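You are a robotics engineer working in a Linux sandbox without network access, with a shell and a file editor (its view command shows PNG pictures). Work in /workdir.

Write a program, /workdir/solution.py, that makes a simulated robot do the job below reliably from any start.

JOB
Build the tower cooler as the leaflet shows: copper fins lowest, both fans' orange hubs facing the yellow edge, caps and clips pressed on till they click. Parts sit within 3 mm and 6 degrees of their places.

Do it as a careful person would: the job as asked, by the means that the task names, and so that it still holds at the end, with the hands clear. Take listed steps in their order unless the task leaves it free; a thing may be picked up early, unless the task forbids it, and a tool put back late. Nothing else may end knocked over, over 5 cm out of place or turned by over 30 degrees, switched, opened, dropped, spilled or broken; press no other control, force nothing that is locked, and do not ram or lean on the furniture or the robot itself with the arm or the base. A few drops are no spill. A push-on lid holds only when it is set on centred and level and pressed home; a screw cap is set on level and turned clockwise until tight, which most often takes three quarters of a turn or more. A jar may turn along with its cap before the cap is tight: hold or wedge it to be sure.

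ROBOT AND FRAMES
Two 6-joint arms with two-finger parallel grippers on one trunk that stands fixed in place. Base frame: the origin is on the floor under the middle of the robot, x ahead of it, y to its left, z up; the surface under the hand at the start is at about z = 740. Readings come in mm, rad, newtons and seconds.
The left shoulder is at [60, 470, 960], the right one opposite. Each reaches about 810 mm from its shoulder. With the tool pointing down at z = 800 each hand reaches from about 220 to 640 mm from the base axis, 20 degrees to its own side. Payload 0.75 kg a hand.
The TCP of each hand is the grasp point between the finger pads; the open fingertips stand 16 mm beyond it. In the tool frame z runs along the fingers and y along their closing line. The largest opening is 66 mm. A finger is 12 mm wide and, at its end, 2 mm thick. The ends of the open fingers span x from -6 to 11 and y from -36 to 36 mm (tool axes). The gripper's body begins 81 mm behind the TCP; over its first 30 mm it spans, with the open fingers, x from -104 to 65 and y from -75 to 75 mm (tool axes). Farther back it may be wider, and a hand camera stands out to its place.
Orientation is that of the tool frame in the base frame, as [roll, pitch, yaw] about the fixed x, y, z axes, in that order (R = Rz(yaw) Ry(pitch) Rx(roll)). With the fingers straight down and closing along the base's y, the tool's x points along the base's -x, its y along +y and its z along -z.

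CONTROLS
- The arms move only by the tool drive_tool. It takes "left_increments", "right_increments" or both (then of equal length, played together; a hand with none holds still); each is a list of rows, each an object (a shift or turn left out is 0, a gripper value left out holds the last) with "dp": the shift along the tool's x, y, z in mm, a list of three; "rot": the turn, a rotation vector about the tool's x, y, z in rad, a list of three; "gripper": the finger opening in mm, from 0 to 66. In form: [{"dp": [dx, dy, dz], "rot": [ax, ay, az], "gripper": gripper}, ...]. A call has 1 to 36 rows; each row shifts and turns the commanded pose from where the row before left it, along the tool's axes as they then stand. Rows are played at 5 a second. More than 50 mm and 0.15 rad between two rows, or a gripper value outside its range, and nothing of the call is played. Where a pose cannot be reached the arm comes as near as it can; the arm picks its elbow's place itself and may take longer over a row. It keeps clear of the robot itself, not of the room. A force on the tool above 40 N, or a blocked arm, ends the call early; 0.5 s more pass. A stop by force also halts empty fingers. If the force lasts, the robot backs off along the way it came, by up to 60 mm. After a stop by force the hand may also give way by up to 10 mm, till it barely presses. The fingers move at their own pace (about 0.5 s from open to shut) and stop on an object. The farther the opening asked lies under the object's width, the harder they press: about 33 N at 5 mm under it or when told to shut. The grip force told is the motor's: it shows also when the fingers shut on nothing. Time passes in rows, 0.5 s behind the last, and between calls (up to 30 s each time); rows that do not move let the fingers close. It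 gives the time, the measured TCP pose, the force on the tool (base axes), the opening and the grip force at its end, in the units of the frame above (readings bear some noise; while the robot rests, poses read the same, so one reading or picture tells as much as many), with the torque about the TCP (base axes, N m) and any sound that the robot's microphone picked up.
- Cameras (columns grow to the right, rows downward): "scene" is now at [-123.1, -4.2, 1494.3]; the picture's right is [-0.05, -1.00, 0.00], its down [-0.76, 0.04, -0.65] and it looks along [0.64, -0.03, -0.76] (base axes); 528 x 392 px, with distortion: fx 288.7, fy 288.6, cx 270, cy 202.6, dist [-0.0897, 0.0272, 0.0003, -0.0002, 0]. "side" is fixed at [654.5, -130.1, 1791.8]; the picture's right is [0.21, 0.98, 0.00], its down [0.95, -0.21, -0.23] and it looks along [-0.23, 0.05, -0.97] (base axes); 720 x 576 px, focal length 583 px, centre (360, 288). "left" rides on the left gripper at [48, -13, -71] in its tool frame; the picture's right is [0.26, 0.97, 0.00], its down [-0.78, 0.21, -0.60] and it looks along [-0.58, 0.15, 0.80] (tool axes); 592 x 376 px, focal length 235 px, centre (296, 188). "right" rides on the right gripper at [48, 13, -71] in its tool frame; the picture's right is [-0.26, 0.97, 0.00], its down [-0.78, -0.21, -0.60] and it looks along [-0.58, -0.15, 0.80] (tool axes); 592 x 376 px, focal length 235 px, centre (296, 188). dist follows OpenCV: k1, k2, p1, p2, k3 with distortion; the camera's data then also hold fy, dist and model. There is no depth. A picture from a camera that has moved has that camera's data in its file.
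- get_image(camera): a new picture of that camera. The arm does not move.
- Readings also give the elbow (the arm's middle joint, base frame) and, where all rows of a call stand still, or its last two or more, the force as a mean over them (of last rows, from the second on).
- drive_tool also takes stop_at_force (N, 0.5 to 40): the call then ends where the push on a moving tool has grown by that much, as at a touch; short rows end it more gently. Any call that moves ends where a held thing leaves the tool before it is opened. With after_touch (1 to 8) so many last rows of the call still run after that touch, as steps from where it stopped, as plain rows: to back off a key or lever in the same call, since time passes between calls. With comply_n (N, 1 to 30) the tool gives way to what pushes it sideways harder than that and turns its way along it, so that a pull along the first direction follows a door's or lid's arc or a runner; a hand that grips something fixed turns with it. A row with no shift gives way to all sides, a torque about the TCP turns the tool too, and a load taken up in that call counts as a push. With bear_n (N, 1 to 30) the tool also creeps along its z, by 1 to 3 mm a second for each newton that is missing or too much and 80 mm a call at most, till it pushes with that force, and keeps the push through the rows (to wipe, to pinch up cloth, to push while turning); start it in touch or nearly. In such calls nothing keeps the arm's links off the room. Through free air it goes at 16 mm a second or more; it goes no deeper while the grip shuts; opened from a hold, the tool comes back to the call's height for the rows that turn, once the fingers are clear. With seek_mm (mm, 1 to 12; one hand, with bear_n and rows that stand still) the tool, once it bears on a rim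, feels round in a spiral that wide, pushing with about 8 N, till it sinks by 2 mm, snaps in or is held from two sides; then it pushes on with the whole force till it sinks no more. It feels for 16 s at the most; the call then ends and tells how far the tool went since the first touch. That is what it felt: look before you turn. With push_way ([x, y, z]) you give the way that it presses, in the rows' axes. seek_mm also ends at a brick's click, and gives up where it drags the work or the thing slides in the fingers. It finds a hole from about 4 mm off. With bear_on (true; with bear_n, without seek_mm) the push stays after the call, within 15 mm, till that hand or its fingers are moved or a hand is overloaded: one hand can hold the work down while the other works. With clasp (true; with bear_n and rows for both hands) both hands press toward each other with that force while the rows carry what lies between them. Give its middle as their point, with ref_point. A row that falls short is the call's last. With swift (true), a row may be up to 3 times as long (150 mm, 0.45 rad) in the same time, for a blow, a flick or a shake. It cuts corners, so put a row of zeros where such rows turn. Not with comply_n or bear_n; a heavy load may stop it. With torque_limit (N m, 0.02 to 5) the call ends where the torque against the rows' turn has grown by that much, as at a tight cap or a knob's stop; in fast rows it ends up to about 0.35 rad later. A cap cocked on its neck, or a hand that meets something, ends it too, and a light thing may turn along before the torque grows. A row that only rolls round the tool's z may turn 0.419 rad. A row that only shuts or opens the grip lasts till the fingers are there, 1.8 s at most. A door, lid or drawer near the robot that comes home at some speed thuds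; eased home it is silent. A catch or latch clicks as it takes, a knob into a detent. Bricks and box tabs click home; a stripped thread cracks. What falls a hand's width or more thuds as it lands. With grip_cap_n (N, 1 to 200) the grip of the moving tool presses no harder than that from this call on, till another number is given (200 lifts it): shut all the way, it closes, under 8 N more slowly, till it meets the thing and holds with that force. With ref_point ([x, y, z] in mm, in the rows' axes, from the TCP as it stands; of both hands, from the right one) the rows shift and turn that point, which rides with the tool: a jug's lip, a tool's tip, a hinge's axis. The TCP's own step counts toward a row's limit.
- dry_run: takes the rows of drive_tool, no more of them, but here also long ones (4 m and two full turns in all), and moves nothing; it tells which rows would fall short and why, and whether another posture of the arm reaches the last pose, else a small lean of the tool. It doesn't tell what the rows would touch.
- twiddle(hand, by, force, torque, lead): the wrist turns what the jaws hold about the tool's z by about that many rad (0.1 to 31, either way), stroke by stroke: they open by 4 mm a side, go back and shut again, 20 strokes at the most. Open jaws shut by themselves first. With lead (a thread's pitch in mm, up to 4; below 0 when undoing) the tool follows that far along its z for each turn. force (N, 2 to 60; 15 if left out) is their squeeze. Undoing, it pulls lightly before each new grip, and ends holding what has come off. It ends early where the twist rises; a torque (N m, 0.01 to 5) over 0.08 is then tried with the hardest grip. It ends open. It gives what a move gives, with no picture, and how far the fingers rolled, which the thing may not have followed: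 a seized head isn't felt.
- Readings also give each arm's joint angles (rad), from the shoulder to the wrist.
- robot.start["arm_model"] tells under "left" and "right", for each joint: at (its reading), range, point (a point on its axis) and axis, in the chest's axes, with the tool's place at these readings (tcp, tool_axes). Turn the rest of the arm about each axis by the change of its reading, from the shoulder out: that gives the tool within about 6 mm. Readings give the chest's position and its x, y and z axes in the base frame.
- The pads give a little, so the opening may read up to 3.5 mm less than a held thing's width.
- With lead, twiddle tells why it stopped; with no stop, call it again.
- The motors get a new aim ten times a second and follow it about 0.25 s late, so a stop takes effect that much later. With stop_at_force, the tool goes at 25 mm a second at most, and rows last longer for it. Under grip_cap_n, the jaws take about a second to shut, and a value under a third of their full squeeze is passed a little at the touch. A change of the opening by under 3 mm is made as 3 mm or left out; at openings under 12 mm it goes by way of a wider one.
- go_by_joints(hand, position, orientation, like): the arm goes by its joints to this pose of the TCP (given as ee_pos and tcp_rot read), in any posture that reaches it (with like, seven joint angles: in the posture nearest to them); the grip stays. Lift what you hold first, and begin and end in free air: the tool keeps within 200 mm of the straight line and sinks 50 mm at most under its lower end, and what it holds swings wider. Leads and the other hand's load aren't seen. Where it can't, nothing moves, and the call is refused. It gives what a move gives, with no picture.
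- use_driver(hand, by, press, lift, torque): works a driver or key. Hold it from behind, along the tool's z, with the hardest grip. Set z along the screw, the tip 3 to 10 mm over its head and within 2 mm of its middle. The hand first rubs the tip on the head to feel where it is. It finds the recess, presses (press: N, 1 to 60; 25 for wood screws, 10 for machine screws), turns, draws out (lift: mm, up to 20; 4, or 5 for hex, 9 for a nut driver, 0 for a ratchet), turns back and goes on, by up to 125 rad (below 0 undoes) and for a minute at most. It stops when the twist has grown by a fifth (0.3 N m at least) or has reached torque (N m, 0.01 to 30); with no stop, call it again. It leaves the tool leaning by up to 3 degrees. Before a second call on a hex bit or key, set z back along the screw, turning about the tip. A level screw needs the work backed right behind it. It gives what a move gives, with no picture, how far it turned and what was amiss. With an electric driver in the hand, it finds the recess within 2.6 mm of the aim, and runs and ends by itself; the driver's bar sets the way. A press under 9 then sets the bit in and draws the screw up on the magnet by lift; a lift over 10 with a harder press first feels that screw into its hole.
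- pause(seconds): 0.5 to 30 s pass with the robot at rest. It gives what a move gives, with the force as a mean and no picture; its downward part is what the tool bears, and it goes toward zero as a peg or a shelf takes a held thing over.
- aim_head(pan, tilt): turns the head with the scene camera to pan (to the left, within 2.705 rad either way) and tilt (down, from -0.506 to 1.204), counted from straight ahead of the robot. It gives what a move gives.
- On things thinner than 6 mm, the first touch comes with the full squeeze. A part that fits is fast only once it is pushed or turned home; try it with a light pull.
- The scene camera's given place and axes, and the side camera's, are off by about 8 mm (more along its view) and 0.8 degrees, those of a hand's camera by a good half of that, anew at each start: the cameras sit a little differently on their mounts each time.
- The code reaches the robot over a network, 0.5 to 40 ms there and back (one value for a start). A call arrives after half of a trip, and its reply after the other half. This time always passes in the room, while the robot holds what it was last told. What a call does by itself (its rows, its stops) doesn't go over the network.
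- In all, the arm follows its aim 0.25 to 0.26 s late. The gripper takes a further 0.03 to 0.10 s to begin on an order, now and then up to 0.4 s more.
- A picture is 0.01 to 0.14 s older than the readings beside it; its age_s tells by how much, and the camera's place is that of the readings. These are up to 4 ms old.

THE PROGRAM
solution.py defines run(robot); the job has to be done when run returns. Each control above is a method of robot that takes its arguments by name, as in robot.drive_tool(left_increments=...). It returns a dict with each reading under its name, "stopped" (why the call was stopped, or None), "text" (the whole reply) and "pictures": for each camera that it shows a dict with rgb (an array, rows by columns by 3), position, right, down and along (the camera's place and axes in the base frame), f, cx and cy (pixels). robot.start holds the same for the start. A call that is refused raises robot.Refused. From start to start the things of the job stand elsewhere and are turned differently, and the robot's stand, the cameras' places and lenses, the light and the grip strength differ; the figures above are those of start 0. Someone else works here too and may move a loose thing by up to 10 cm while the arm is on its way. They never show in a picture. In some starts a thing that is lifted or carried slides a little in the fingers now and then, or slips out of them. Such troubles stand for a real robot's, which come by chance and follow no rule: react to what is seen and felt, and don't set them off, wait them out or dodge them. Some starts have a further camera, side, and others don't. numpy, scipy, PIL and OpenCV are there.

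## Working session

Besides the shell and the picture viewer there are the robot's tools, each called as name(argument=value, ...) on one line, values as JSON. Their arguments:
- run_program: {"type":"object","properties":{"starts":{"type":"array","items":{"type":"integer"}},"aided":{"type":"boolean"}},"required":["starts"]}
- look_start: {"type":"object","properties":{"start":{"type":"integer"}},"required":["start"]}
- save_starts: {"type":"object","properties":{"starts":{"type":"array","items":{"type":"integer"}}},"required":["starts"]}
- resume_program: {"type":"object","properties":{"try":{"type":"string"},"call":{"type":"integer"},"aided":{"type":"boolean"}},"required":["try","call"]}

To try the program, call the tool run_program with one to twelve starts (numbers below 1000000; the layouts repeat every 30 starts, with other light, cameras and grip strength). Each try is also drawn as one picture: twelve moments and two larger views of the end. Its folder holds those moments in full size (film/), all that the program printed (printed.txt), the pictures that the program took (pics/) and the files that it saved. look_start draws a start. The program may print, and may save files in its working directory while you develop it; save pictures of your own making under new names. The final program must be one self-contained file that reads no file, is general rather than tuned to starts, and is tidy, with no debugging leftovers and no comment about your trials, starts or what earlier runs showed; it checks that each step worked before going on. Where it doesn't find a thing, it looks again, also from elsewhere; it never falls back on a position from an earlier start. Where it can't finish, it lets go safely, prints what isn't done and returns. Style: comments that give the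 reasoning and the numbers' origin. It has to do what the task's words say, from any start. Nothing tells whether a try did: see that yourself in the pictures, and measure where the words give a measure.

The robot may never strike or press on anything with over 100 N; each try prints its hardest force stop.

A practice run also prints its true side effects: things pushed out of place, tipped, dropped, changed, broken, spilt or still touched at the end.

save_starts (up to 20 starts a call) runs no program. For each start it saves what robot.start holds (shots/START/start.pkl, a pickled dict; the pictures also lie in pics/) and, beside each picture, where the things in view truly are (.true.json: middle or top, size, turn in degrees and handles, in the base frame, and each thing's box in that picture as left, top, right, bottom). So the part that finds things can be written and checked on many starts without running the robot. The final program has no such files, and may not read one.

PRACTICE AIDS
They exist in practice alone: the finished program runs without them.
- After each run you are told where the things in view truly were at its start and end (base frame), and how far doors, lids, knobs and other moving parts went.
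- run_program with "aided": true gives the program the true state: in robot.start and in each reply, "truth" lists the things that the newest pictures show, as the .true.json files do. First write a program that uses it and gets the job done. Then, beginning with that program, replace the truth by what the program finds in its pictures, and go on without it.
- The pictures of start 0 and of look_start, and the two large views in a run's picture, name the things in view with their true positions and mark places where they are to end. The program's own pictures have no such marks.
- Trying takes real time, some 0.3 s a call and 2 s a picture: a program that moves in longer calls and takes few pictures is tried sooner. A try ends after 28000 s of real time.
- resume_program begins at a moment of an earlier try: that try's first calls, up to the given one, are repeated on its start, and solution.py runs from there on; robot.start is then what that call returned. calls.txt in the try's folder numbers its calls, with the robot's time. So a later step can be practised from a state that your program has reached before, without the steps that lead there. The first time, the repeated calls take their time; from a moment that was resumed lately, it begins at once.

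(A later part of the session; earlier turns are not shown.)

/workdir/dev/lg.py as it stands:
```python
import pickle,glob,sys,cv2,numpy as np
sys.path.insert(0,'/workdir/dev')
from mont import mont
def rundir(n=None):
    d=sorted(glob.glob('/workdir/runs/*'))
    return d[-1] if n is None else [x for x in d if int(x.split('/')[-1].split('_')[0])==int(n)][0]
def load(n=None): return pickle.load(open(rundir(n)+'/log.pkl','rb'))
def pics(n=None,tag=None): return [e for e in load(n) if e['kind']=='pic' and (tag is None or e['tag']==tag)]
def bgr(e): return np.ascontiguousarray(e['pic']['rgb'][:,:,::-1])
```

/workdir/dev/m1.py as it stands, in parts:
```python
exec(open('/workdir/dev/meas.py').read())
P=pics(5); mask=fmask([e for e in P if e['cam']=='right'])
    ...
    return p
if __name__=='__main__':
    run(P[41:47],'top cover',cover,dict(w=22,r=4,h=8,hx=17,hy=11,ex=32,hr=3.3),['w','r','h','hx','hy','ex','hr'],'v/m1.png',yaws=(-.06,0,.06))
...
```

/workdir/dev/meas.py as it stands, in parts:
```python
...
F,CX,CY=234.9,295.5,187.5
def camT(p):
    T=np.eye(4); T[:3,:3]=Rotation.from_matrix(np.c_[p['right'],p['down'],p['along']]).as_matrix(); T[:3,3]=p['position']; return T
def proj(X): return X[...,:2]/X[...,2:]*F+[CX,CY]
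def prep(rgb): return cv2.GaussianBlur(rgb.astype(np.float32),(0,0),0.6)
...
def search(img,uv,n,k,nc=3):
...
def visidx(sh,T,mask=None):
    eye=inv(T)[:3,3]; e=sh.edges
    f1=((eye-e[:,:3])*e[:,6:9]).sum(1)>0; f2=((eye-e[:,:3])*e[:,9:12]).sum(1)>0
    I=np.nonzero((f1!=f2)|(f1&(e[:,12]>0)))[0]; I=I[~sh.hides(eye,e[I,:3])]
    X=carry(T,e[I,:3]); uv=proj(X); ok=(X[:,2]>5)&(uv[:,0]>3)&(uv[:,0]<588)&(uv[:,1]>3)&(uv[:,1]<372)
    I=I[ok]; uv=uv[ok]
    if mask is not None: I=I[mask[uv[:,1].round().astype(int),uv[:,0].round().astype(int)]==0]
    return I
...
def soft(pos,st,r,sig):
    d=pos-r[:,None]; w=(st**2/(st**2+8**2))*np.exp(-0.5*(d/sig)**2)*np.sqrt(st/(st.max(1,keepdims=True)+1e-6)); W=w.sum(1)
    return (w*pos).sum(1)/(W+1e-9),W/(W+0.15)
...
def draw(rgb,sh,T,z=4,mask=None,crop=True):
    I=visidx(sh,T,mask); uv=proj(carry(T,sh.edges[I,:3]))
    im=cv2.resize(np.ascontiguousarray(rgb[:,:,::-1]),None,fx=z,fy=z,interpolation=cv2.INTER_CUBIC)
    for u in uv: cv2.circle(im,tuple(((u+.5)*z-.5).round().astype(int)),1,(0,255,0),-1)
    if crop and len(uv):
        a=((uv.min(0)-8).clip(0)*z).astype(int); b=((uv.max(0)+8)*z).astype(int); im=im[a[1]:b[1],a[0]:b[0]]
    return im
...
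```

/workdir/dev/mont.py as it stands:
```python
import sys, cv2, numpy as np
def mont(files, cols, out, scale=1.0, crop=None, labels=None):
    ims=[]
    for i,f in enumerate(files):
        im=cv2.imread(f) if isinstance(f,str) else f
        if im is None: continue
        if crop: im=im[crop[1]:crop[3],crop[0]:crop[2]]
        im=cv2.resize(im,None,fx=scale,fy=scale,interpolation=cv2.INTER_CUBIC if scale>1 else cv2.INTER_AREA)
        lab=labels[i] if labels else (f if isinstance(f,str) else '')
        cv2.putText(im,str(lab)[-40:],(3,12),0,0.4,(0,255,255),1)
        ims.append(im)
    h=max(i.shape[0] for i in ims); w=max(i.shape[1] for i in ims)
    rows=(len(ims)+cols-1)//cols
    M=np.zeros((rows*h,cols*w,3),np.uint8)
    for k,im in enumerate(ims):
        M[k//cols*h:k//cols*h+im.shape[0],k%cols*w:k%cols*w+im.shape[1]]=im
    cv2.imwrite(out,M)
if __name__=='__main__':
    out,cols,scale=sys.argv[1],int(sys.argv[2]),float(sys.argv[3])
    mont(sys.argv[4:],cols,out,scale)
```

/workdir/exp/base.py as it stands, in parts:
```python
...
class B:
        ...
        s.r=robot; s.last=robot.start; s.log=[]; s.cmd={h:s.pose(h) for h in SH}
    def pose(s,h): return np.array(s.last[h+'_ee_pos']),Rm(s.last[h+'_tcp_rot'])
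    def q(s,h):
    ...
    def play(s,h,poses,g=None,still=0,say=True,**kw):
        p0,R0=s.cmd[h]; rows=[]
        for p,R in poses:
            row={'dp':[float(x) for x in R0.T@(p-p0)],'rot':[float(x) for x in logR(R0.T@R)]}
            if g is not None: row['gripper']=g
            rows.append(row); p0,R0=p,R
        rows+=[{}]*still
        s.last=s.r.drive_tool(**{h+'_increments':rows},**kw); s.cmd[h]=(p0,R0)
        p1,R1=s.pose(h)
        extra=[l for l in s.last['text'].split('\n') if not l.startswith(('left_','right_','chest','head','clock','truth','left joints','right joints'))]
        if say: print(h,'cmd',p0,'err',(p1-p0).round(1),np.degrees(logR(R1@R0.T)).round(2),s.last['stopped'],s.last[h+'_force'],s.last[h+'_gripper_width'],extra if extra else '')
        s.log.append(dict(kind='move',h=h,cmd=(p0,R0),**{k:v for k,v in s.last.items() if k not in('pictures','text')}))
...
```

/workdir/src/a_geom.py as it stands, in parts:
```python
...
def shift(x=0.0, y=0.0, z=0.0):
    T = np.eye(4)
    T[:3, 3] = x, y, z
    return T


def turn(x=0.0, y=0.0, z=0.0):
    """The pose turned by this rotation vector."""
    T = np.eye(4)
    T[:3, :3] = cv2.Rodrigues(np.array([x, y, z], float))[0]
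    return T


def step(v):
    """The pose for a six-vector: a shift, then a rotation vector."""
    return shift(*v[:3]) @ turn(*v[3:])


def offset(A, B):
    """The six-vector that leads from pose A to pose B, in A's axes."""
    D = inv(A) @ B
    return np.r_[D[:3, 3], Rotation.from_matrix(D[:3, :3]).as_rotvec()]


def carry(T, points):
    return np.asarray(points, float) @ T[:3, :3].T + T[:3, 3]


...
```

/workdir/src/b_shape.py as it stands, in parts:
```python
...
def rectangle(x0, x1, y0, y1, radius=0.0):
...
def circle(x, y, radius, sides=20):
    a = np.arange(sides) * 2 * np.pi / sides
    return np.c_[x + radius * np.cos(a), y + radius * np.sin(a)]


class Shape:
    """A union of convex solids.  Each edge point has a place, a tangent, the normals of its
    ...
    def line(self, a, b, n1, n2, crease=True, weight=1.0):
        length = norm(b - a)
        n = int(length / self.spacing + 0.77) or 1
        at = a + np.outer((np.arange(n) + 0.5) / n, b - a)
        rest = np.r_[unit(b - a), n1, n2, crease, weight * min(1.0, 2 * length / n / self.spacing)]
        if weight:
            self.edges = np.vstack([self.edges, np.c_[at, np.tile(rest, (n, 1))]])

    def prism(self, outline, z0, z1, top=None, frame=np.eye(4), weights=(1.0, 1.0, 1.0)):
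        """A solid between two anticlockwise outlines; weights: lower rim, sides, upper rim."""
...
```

run_program(starts=[0], aided=true)

```text
start 0: the program ran to its end; ended at 167 s after 123 calls; force stops 0; side effects: none; picture: runs/006_start0/film.png
truly, at the start (base frame, mm): cooler core middle [403.0, -77.0, 796.0], turned -84.0 degrees; fan cradle middle [518.0, -254.0, 751.0], turned -66.0 degrees; copper fin pack middle [432.0, 110.0, 759.0], turned -79.0 degrees; copper fin pack middle [485.0, 231.0, 759.0], turned -79.0 degrees; aluminium fin pack middle [338.0, 202.0, 759.0], turned -79.0 degrees; aluminium fin pack middle [506.0, 125.0, 759.0], turned -79.0 degrees; aluminium fin pack middle [359.0, 96.0, 759.0], turned -79.0 degrees; aluminium fin pack middle [411.0, 216.0, 759.0], turned -79.0 degrees; top cover middle [566.0, -87.0, 744.0], turned 158.0 degrees; cooler fan middle [311.0, -354.0, 780.0], turned -81.0 degrees; cooler fan middle [697.0, -383.0, 780.0], turned -149.0 degrees; pipe cap middle [460.0, -477.0, 754.0], turned -30.0 degrees; pipe cap middle [699.0, -233.0, 746.0], turned 47.0 degrees; pipe cap middle [387.0, -494.0, 746.0], turned -125.0 degrees; pipe cap middle [360.0, -434.0, 746.0], turned -169.0 degrees; fan clip middle [461.0, -392.0, 754.0], turned 172.0 degrees
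truly, at the end (base frame, mm): cooler core middle [403.0, -77.0, 796.0], turned -84.0 degrees; fan cradle middle [518.0, -254.0, 751.0], turned -66.0 degrees; copper fin pack middle [432.0, 110.0, 759.0], turned -79.0 degrees; copper fin pack middle [485.0, 231.0, 759.0], turned -79.0 degrees; aluminium fin pack middle [338.0, 202.0, 759.0], turned -79.0 degrees; aluminium fin pack middle [506.0, 125.0, 759.0], turned -79.0 degrees; aluminium fin pack middle [359.0, 96.0, 759.0], turned -79.0 degrees; aluminium fin pack middle [411.0, 216.0, 759.0], turned -79.0 degrees; top cover middle [566.0, -87.0, 744.0], turned 158.0 degrees; cooler fan middle [311.0, -354.0, 780.0], turned -81.0 degrees; cooler fan middle [697.0, -383.0, 780.0], turned -149.0 degrees; pipe cap middle [460.0, -477.0, 754.0], turned -30.0 degrees; pipe cap middle [699.0, -233.0, 746.0], turned 47.0 degrees; pipe cap middle [387.0, -494.0, 746.0], turned -125.0 degrees; pipe cap middle [360.0, -434.0, 746.0], turned -169.0 degrees; fan clip middle [461.0, -392.0, 754.0], turned 172.0 degrees
  960.] err [ 1.6  1.6 -7.6] [-0.85  0.24  0.14] None [3.1, 2.6, -0.1] 66.0 
right cmd [317.72 -92.79 889.08] err [ 3.  -3.1 -5.8] [-1.26  0.2   0.09] None [1.4, 3.9, -1.0] 66.0 
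right cmd [ 341.53 -138.18  889.08] err [ 0.3 -1.  -4.4] [-1.09  0.4   0.15] None [1.6, 4.0, -1.2] 66.0 
right cmd [ 386.81 -162.21  889.08] err [-2.3 -3.1 -1. ] [-0.86  0.02  0.08] None [-3.0, -1.9, 1.3] 66.0 
right cmd [ 300. -300. 1000.] err [ 2.6 -1.4 -2.3] [-0.06  0.24  0.43] None [1.0, 1.4, 0.4] 66.0 
left cmd [300. 150. 900.] err [-1.3  2.7  2.3] [-0.31  0.02  0.37] None [-1.7, 1.4, 0.2] 66.0 
left cmd [300. 150. 900.] err [-0.7  2.1  1.9] [-0.24 -0.07  0.37] None [-1.7, 3.0, 0.2] 66.0 
left cmd [300. 150. 900.] err [-0.2  1.3  1.9] [-0.28 -0.11  0.37] None [-1.7, 2.3, -0.2] 55.0 
left cmd [300. 150. 900.] err [0.1 1.  2. ] [-0.2  -0.21  0.25] None [0.2, 1.4, 0.0] 44.0 
left cmd [300. 150. 900.] err [0.5 1.  2.1] [-0.33 -0.23  0.25] None [-1.5, 0.8, -0.3] 33.0 
left cmd [300. 150. 900.] err [0.2 0.9 2.2] [-0.28 -0.11  0.08] None [0.0, 1.5, 0.2] 22.0 
left cmd [300. 150. 900.] err [0.5 0.7 2.3] [-0.29 -0.28 -0.03] None [-1.3, 1.3, -0.3] 12.0 
left cmd [300. 150. 900.] err [-0.1  0.7  2.3] [-0.33 -0.14  0.08] None [-0.8, 1.9, -0.6] 0.0 
left cmd [300. 150. 900.] err [0.4 0.4 2.3] [-0.37 -0.18  0.08] None [0.1, 0.2, -0.1] 66.0 
left cmd [412.37 216.36 807.18] err [-2.5 -0.3  3.1] [-0.31  0.21  0.2 ] None [-3.5, 1.7, 0.1] 66.0 
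left cmd [411.16 217.41 807.18] err [ 0.4 -2.4  1.9] [-0.5  -0.13 -0.48] None [-0.5, 0.7, 0.9] 66.0 
left cmd [409.74 216.66 807.18] err [ 1.9 -1.6  1.8] [-0.44 -0.14 -0.31] None [1.4, -1.2, -0.6] 66.0 
left cmd [411.84 214.86 807.18] err [-0.8 -1.1  2.4] [-0.46  0.32  0.65] None [-2.8, 2.2, 0.3] 66.0 
left cmd [410.24 214.81 807.18] err [ 2.4 -1.3  2.3] [-0.49 -0.07  1.  ] None [-0.9, 0.0, 0.5] 66.0 
left cmd [373.15 240.3  813.68] err [ 3.1 -1.9 -0.5] [-0.17  0.05  0.19] None [2.6, -2.0, -2.2] 66.0 
left cmd [380.  90. 960.] err [1.2 4.9 1.9] [ 0.09 -0.29  0.61] None [-4.1, 3.3, -1.3] 66.0 
right cmd [ 370.  -90. 1000.] err [-1.8 -5.2 -2.6] [-1.11  0.28  0.23] None [-2.1, -1.8, 0.0] 66.0 
left cmd [380.  90. 960.] err [0.8 3.8 2.6] [-0.09 -0.11  0.38] None [-3.5, 2.6, -0.8] 66.0 
left cmd [380.  90. 960.] err [1.5 2.4 2.4] [-0.23 -0.07 -0.14] None [-2.2, 1.8, -0.5] 66.0 
left cmd [380.  90. 960.] err [1.4 2.5 2.2] [-0.11  0.02 -0.01] None [-2.5, 1.6, -1.0] 66.0 
left cmd [380.  90. 960.] err [1.4 1.4 2.3] [-0.29 -0.09  0.58] None [0.7, 0.5, 0.9] 66.0
```

```bash
cd /workdir; python3 - <<'EOF'
import sys; sys.path.insert(0,'dev')
from lg import *
P=pics()
print([(i,e['tag'],e['cam'][0]) for i,e in enumerate(P)])
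H=[e for e in P if e['tag']=='hand']
Fi=[e for e in P if e['tag']=='finger']
g=lambda im:(255*(im/255.)**0.6).astype(np.uint8)
mont([g(bgr(e)) for e in H+[Fi[0],Fi[2],Fi[5],Fi[6],Fi[7]]],3,'v/m1.png',1.1,labels=range(20))
EOF
```

```text
[(0, 'finger', 'r'), (1, 'finger', 'r'), (2, 'finger', 'r'), (3, 'finger', 'r'), (4, 'finger', 'r'), (5, 'finger', 'r'), (6, 'finger', 'r'), (7, 'fan cradle', 'r'), (8, 'fan cradle', 'r'), (9, 'fan cradle', 'r'), (10, 'fan cradle', 'r'), (11, 'fan cradle', 'r'), (12, 'fan cradle', 'r'), (13, 'fan cradle', 'r'), (14, 'fan cradle', 'r'), (15, 'fan clip', 'r'), (16, 'fan clip', 'r'), (17, 'fan clip', 'r'), (18, 'fan clip', 'r'), (19, 'fan clip', 'r'), (20, 'fan clip', 'r'), (21, 'cooler fan', 'r'), (22, 'cooler fan', 'r'), (23, 'cooler fan', 'r'), (24, 'cooler fan', 'r'), (25, 'cooler fan', 'r'), (26, 'cooler fan', 'r'), (27, '', 's'), (28, '', 'r'), (29, 'core', 'r'), (30, 'core', 'r'), (31, 'core', 'r'), (32, 'core', 'r'), (33, 'core', 'r'), (34, 'core', 'r'), (35, 'core', 'r'), (36, 'core', 'r'), (37, 'core', 'r'), (38, 'core', 'r'), (39, 'finger', 'l'), (40, 'finger', 'l'), (41, 'finger', 'l'), (42, 'finger', 'l'), (43, 'finger', 'l'), (44, 'finger', 'l'), (45, 'finger', 'l'), (46, 'pack', 'l'), (47, 'pack', 'l'), (48, 'pack', 'l'), (49, 'pack', 'l'), (50, 'pack', 'l'), (51, 'pack', 'l'), (52, 'hand', 'r'), (53, 'hand', 'r'), (54, 'hand', 'r'), (55, 'hand', 'r')]
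```

View /workdir/v/m1.png

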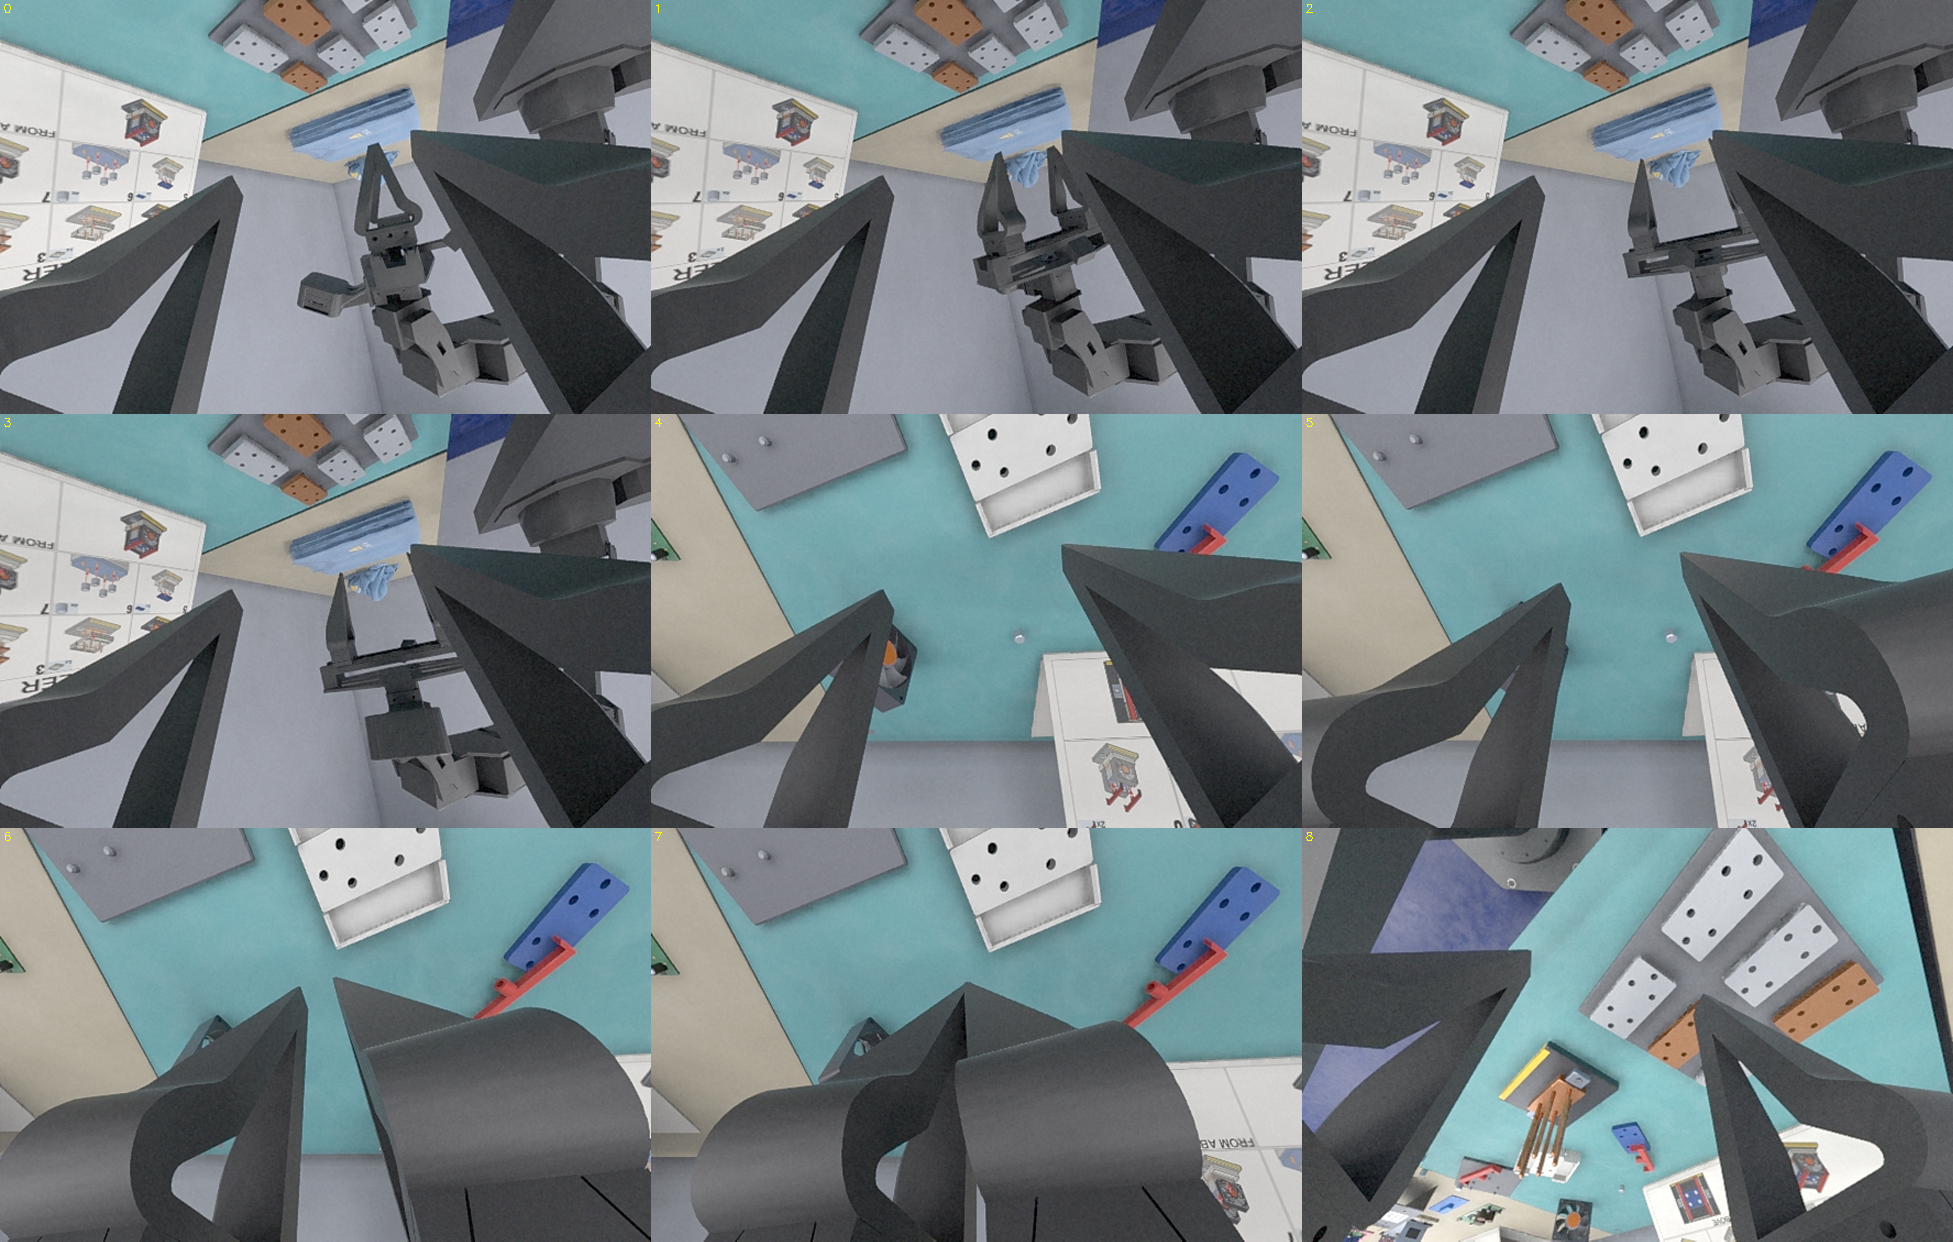

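```bash
cd /workdir; python3 - <<'EOF'
import sys; sys.path.insert(0,'dev')
from lg import *
P=pics(6)
g=lambda im:(255*np.clip(im/130.,0,1)**0.8).astype(np.uint8)
ims=[]
for i in (0,2,4,39):
    im=cv2.resize(g(bgr(P[i]))[100:],None,fx=1.65,fy=1.65,interpolation=cv2.INTER_CUBIC)
    for u in range(0,592,50): cv2.line(im,(int((u+.5)*1.65),0),(int((u+.5)*1.65),8),(0,0,255),1); cv2.putText(im,str(u),(int(u*1.65)+2,26),0,0.4,(0,0,255),1)
    for v in range(100,376,50):
        for u in range(0,592,50): cv2.circle(im,(int((u+.5)*1.65),int((v-100+.5)*1.65)),2,(0,0,255),-1)
    ims.append(im)
mont(ims,2,'v/m1.png',1,labels=[66,44,22,'L66'])
from scipy.spatial.transform import Rotation as R
for i in (0,3,39,41):
    e=P[i];h=e['cam'];Rt=R.from_euler('xyz',e['last'][h+'_tcp_rot']).as_matrix();p=e['pic']
    print(h,(Rt.T@(p['position']-np.array(e['last'][h+'_ee_pos']))).round(2),(Rt.T@np.c_[p['right'],p['down'],p['along']]).T.round(4).tolist(),e['last'][h+'_gripper_width'])
EOF
```

```text
right [ 48.16  12.57 -71.06] [[-0.2553, 0.9669, 0.0007], [-0.7769, -0.2047, -0.5956], [-0.5758, -0.1525, 0.8034]] 66.0
right [ 47.83  12.9  -71.25] [[-0.2551, 0.9669, -0.0006], [-0.7759, -0.2052, -0.5966], [-0.5769, -0.1518, 0.8026]] 33.0
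left [ 48.   -12.61 -71.17] [[0.2559, 0.9667, 0.0003], [-0.7765, 0.2058, -0.5956], [-0.5758, 0.1522, 0.8034]] 66.0
left [ 48.33 -12.6  -71.25] [[0.2566, 0.9665, 0.002], [-0.7754, 0.2071, -0.5965], [-0.577, 0.1515, 0.8026]] 44.0
```

View /workdir/v/m1.png

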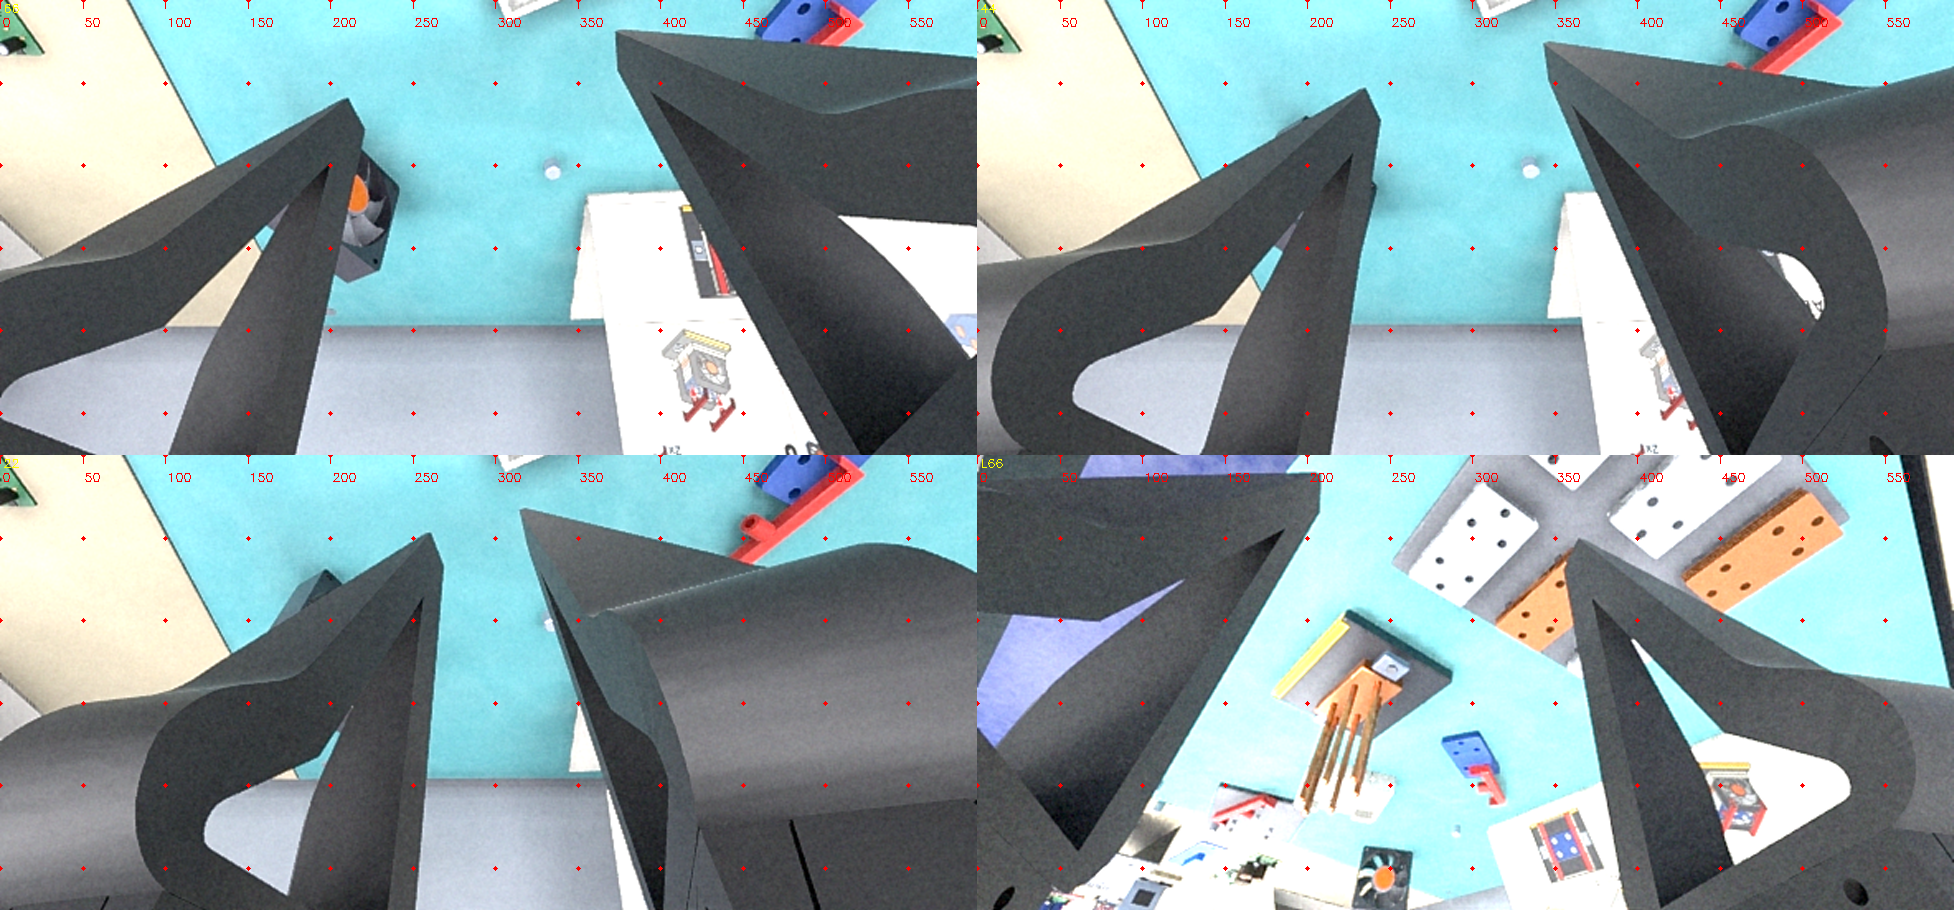

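```bash
cd /workdir; cat > dev/m2.py <<'EOF'
exec(open('/workdir/dev/meas.py').read())
from scipy.optimize import least_squares
def mount(h):
    s=1 if h=='right' else -1
    T=np.eye(4); T[:3,:3]=Rotation.from_matrix(np.array([[-0.2557*s,0.9667,0],[-0.7763,-0.2055*s,-0.596],[-0.5763,-0.1522*s,0.803]]).T).as_matrix(); T[:3,3]=48.1,12.7*s,-71.2; return T
obs=[(-33,'tf',210.6,159.7),(-33,'tb',220.3,179.1),(-33,'ap',198.5,201.5),(-33,'kn',78.5,254),(-33,'hk',101,296),
(33,'tf',373.6,118.5),(33,'tb',374.2,142.1),(33,'ap',394.9,155.5),(33,'kn',499.7,168.2),
(-22,'tf',234.9,153.6),(-22,'tb',243.9,173),(-22,'ap',227.6,191.8),(-22,'kn',130,244),(-22,'hk',145,290.6),
(22,'tf',344,125.8),(22,'tb',346.4,148.2),(22,'ap',361,162.7),(22,'kn',425.8,183.3),
(-11,'tf',260.3,147),(-11,'tb',268.2,167.6),(-11,'ap',255.5,185.8),(-11,'kn',181.5,231.8),(11,'tf',315.5,132.4)]
names=['tf','tb','ap','kn','hk']
def cam(x): return shift(0,x[0],0)@mount('right')@turn(*x[1:4])
def res(x):
    C=inv(cam(x)); r=[]
    for y,n,u,v in obs:
        i=names.index(n); P=x[4+3*i:7+3*i]
        r+=list(proj(carry(C,[P[0],y+np.sign(y)*P[1],P[2]]))-[u,v])
    return np.r_[r,x[1:4]*200]
x0=np.r_[0,0,0,0,5,0,16,-5,0,16,0,0,5,15,0,-20,10,0,-25]
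if __name__=='__main__':
  s=least_squares(res,x0); print(s.x[:4],s.x[4:].reshape(-1,3),np.abs(s.fun).max())
  C=cam(s.x)
  def bp(u,v,y):
    d=C[:3,:3]@[(u/1.65-.3-CX)/F,(v/1.65+99.7-CY)/F,1]; return C[:3,3]+d*(y-C[1,3])/d[1]
  print('back',bp(295,455,-33),bp(820,448,33),bp(1332-977,455,-22),bp(1735-977,455,22))
  print('bulge',[bp(u-977,v,-22).round(1) for u,v in((1190,240),(1140,247),(1080,262),(1030,300),(1000,340),(992,380),(1005,425),(1035,452))])
  print('hollow',[bp(u-977,v,-22).round(1) for u,v in((1217,315),(1100,360),(1078,378),(1074,400),(1200,452))])
  print('hollow back',bp(1295-977,455,-22),bp(392,910-455,-11))
  def bpx(u,v,a,b):
    d=C[:3,:3]@[(u/1.65-.3-CX)/F,(v/1.65+99.7-CY)/F,1]; n=np.array([a[2]-b[2],0,b[0]-a[0]]); return C[:3,3]+d*(n@(a-C[:3,3]))/(n@d)
  P=s.x[4:].reshape(-1,3)
  print('outer',bpx(976,58,P[0],P[3]),bpx(800,46,P[0],P[3]),bpx(1860-977,87,P[0],P[3]),bpx(765,568-455,P[0],P[3]),bpx(640,540-455,P[0],P[3]))
EOF
python3 dev/m2.py
```

```text
[-0.34  0.    0.01  0.01] [[  9.97   0.39  14.62]
 [  0.87  -0.12  13.14]
 [  4.59   1.66  -4.85]
 [ 22.27   4.72 -41.44]
 [ 10.4    8.58 -43.43]] 2.1690633356489286
back [-13.12 -33.   -52.08] [ -7.52  33.   -58.05] [-11.16 -22.   -53.43] [ 11.45  22.   -62.61]
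bulge [array([ 25.2, -22. , -45.2]), array([ 28.8, -22. , -48.9]), array([ 31.7, -22. , -52.5]), array([ 32.4, -22. , -56.1]), array([ 32. , -22. , -58.6]), array([ 30.7, -22. , -60.4]), array([ 28.2, -22. , -62. ]), array([ 25.5, -22. , -62.6])]
hollow [array([ 17.8, -22. , -49.1]), array([ 25.6, -22. , -57. ]), array([ 26.2, -22. , -58.5]), array([ 25.4, -22. , -59.6]), array([ 12.1, -22. , -59.1])]
hollow back [ -2.59 -22.   -55.62] [  0.04 -11.   -57.14]
outer [ 21.27  53.99 -36.87] [ 18.1   47.79 -22.45] [ 21.69  44.41 -38.82] [ 21.76  33.8  -39.11] [ 18.32  26.73 -23.42]
```

```bash
cd /workdir; cat > dev/m3.py <<'EOF'
exec(open('/workdir/dev/m2.py').read().split("obs=[")[0])
def fingers(p,g):
    s=Shape(3)
    for sg in(-1,1):
        o=lambda x0,x1,a,b:rectangle(x0,x1,*sorted([sg*(g/2+a),sg*(g/2+b)]))
        fr=shift(p['x0'],0,p['z0'])@turn(y=p['ry'])
        s.prism(o(p['xb'],p['xf'],p['yi'],p['yo']),-55,0,top=o(-p['w'],p['w'],p['ti'],p['to']),frame=fr,weights=(0,1,1))
    return s
def full(p,g):
    s=fingers(p,g)
    for sg in(-1,1):
        o=lambda x0,x1,a,b:rectangle(x0,x1,*sorted([sg*(g/2+a),sg*(g/2+b)]))
        s.prism(o(-14,p['bx'],p['yi'],32),-52,-42,top=o(-12,p['bx']-7,p['yi'],25),weights=(0,0,0))
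        s.prism(o(-14,p['bx'],p['yi'],32),-66,-52,weights=(0,0,0))
    return s
if __name__=='__main__':
  P=pics(6); sets=[[P[i] for i in (0,1,2,3,4,5)],[P[i] for i in (39,40,41,42,43,44)]]
  p=dict(x0=5.4,z0=14,ry=-0.1,w=4.6,xb=-9,xf=11,yi=4.7,yo=22,ti=0.1,to=0.6,bx=29)
  free=['ry','w','xb','xf','yi','yo','ti','to']
  Ts=[inv(shift(0,-.3,0)@mount('right')),inv(mount('left'))]
  for k in (12,10,8,6,4,3,2,2,2):
    rows=[]; m=len(free)
    for i,es in enumerate(sets):
        for e in es:
            g=e['last'][e['cam']+'_gripper_width']; sh=full(p,g); I=visidx(sh,Ts[i]); uv,n,J,gg,w0=lin(sh,Ts[i],I)
            eye=inv(Ts[i])[:3,3]; ed=sh.edges[I]; w0=w0*((((eye-ed[:,:3])*ed[:,6:9]).sum(1)>0)!=(((eye-ed[:,:3])*ed[:,9:12]).sum(1)>0))
            pos,st=search(prep(e['pic']['rgb']),uv,n,k); A=np.zeros((len(I),m+12)); A[:,m+6*i:m+6*i+6]=J
            for j,f in enumerate(free):
                A[:,j]=(gg*((full({**p,f:p[f]+1e-5},g).edges[:,:3]-sh.edges[:,:3])/1e-5)[I]).sum(1)
            rows.append((A,pos,st,w0))
    A,pos,st,w0=[np.concatenate(c) for c in zip(*rows)]; x=np.zeros(m+12)
    for sig in np.geomspace(k*.6,k*.3,6):
        mm,w=soft(pos,st,A@x,sig); w=w*w0; L=np.r_[1e3,np.ones(m-1),[1,1,1,3e5,3e5,3e5]*2]
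        x0=np.r_[np.zeros(m),0,0,0,offset(inv(mount('right')),Ts[0])[3:],0,0,0,offset(inv(mount('left')),Ts[1])[3:]]
        x=np.linalg.solve(A.T@(A*w[:,None])+np.diag(L),A.T@(w*mm)-L*x0)
    for j,f in enumerate(free): p[f]+=x[j]
    Ts=[T@step(x[m+6*i:m+6*i+6]) for i,T in enumerate(Ts)]
  print({k:round(float(v),3) for k,v in p.items()},np.sqrt((w*(mm-A@x)**2).sum()/w.sum()),w.sum()/w0.sum())
  for T,h in zip(Ts,('right','left')): print(inv(T)[:3,3]-mount(h)[:3,3],offset(mount(h),inv(T))[3:]/DEG)
  mont([draw(e['pic']['rgb'],full(p,e['last'][e['cam']+'_gripper_width']),T,1.6,crop=False)[150:] for es,T in zip(sets,Ts) for e in (es[0],es[2],es[5])],2,'v/m1.png') if 0 else None
  ims=[]
  for es,T in zip(sets,Ts):
    for e in (es[0],es[4]):
        im=cv2.resize(bgr(e),None,fx=1.6,fy=1.6); sh=full(p,e['last'][e['cam']+'_gripper_width'])
        for _,_,c in sh.solids: cv2.polylines(im,[cv2.convexHull((proj(carry(T,c[carry(T,c)[:,2]>2]))*1.6).astype(np.int32))],True,(0,0,255))
        for u in proj(carry(T,sh.edges[visidx(sh,T),:3])): cv2.circle(im,tuple((u*1.6+.3).round().astype(int)),1,(0,255,0),-1)
        ims.append(im[150:])
  mont(ims,2,'v/m1.png')
  D=[]
  for s in range(30):
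    st=pickle.load(open(f'/workdir/shots/{s}/start.pkl','rb'))
    for h in('right','left'):
        sh=full(p,66); img=prep(st['pictures'][h]['rgb']); T,sc=fit(img,sh,inv(mount(h)),ks=(24,16,10,6,3,2),prior=(4,4,4,.008,.008,.008))
        D.append(np.r_[inv(T)[:3,3]-mount(h)[:3,3],offset(mount(h),inv(T))[3:]/DEG,sc])
  D=np.array(D); print(np.median(D,0),D.mean(0),D.std(0),D.min(0),D.max(0))
EOF
python3 dev/m3.py
```

```text
{'x0': 5.4, 'z0': 14.0, 'ry': -0.161, 'w': 5.548, 'xb': -7.853, 'xf': 7.732, 'yi': 1.94, 'yo': 25.521, 'ti': 0.031, 'to': 1.775, 'bx': 29.0} 0.45318944692988944 0.4847722403481747
[ 0.97  0.73 -0.05] [-0.04  0.    0.08]
[-3.72  1.73 11.15] [ 0.07  0.06 -0.19]
[ 0.72  0.18  0.28 -0.11 -0.08 -0.05  0.38] [ 0.65  0.31  0.95 -0.11 -0.07 -0.01  0.38] [2.02 2.16 3.63 0.23 0.32 0.6  0.06] [-4.05 -4.66 -6.3  -0.67 -0.89 -1.47  0.21] [5.72 6.22 8.9  0.4  0.65 1.51 0.48]
```

View /workdir/v/m1.png

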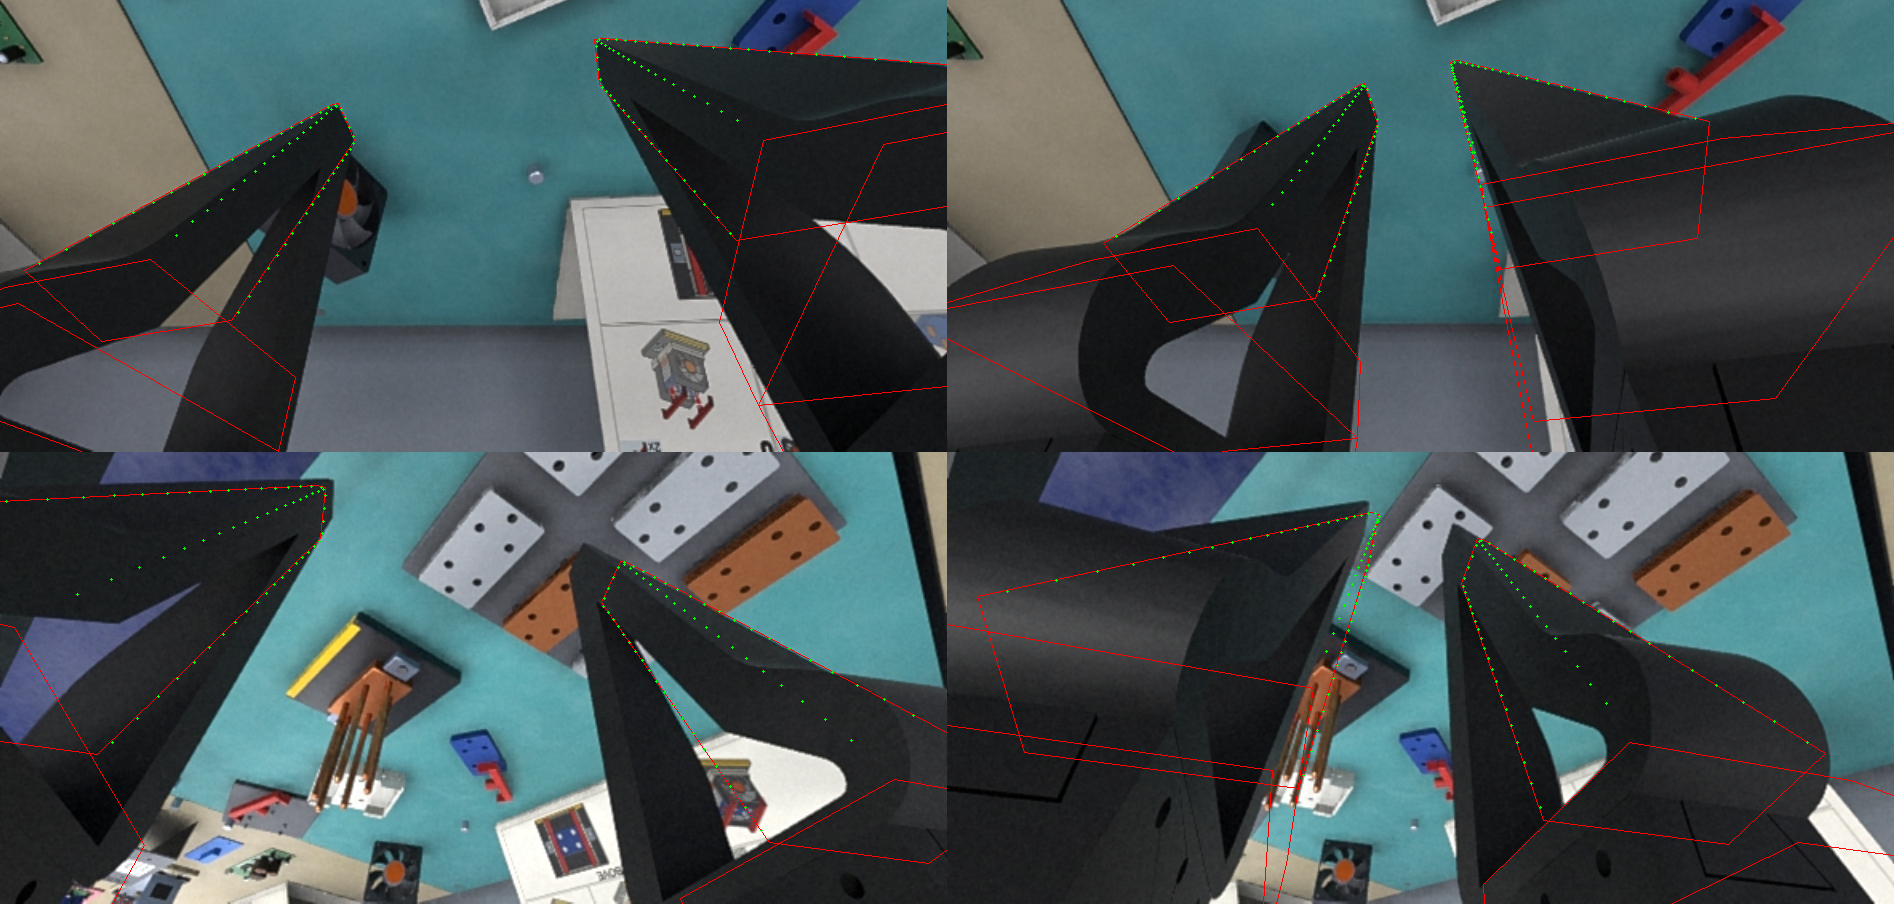

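```bash
cd /workdir; python3 - <<'EOF'
s=open('dev/m3.py').read()
s=s.replace("xb=-9,xf=11,yi=4.7,yo=22","xb=-27,xf=11,yi=4.7,yo=23")
s=s.replace("if __name__=='__main__':","""def fcoarse(rgb,sh,T):
    g=cv2.GaussianBlur(np.log(rgb.astype(np.float32).sum(2)+30),(0,0),1.5)
    I=silh(sh,T); uv,n,J,gg,w=lin(sh,T,I); e=sh.edges[I]; sgn=np.sign((gg*(e[:,6:9]+e[:,9:12])).sum(1)); n=n*sgn[:,None]
    D=np.mgrid[-9:9.1:1,-9:9.1:.75,-10:10.1:1].reshape(3,-1).T
    U=proj(carry(T,e[:,:3])[None]+(D@T[:3,:3].T)[:,None])
    at=lambda U:g[U[...,1].round().astype(int).clip(0,375),U[...,0].round().astype(int).clip(0,591)]
    sc=np.clip(at(U+2.5*n)-at(U-2.5*n),-.5,.7).mean(1); i=sc.argmax()
    return T@shift(*D[i])
def silh(sh,T):
    I=visidx(sh,T); eye=inv(T)[:3,3]; ed=sh.edges[I]
    return I[(((eye-ed[:,:3])*ed[:,6:9]).sum(1)>0)!=(((eye-ed[:,:3])*ed[:,9:12]).sum(1)>0)]
def only(sh,I):
    s=Shape(); s.edges=sh.edges[I]; return s
if __name__=='__main__':""")
s=s.replace("  for k in (12,","  Ts=[fcoarse(es[0]['pic']['rgb'],full(p,66),T) for es,T in zip(sets,Ts)]\n  for k in (8,")
s=s.replace("10,8,6,4,3,2,2,2","6,4,3,2,2,2,2")
s=s.replace("T,sc=fit(img,sh,inv(mount(h)),ks=(24,16,10,6,3,2)","T=fcoarse(st['pictures'][h]['rgb'],sh,inv(mount(h))); T,sc=fit(img,only(sh,silh(sh,T)),T,ks=(5,3,2,2)")
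s=s.replace("o(-14,p['bx'],p['yi'],32),-52,-42,top=o(-12,p['bx']-7,p['yi'],25)","o(-14,p['bx'],p['yi'],36),-50,-39,top=o(-12,p['bx']-8,p['yi'],25)").replace("o(-14,p['bx'],p['yi'],32),-66,-52","o(-16,p['bx'],p['yi'],36),-66,-50").replace("bx=29","bx=31")
open('dev/m3.py','w').write(s)
EOF
python3 dev/m3.py
```

```text
{'x0': 5.4, 'z0': 14.0, 'ry': -0.057, 'w': 4.951, 'xb': -28.365, 'xf': 12.891, 'yi': 5.677, 'yo': 25.827, 'ti': -0.072, 'to': 1.784, 'bx': 31.0} 0.18035382935115457 0.8462904437101736
[0.25 0.73 0.06] [-0.1   0.01  0.12]
[ 0.48  4.89 -6.19] [ 0.12 -0.    0.  ]
[ 1.62  0.12 -1.29 -0.2   0.03 -0.05  0.83] [ 1.75  0.02 -1.35 -0.22  0.06 -0.04  0.83] [3.84 2.71 4.5  0.22 0.24 0.28 0.03] [ -8.5   -7.16 -12.18  -0.73  -0.4   -0.82   0.72] [9.37 6.12 8.98 0.32 0.76 0.49 0.86]
```

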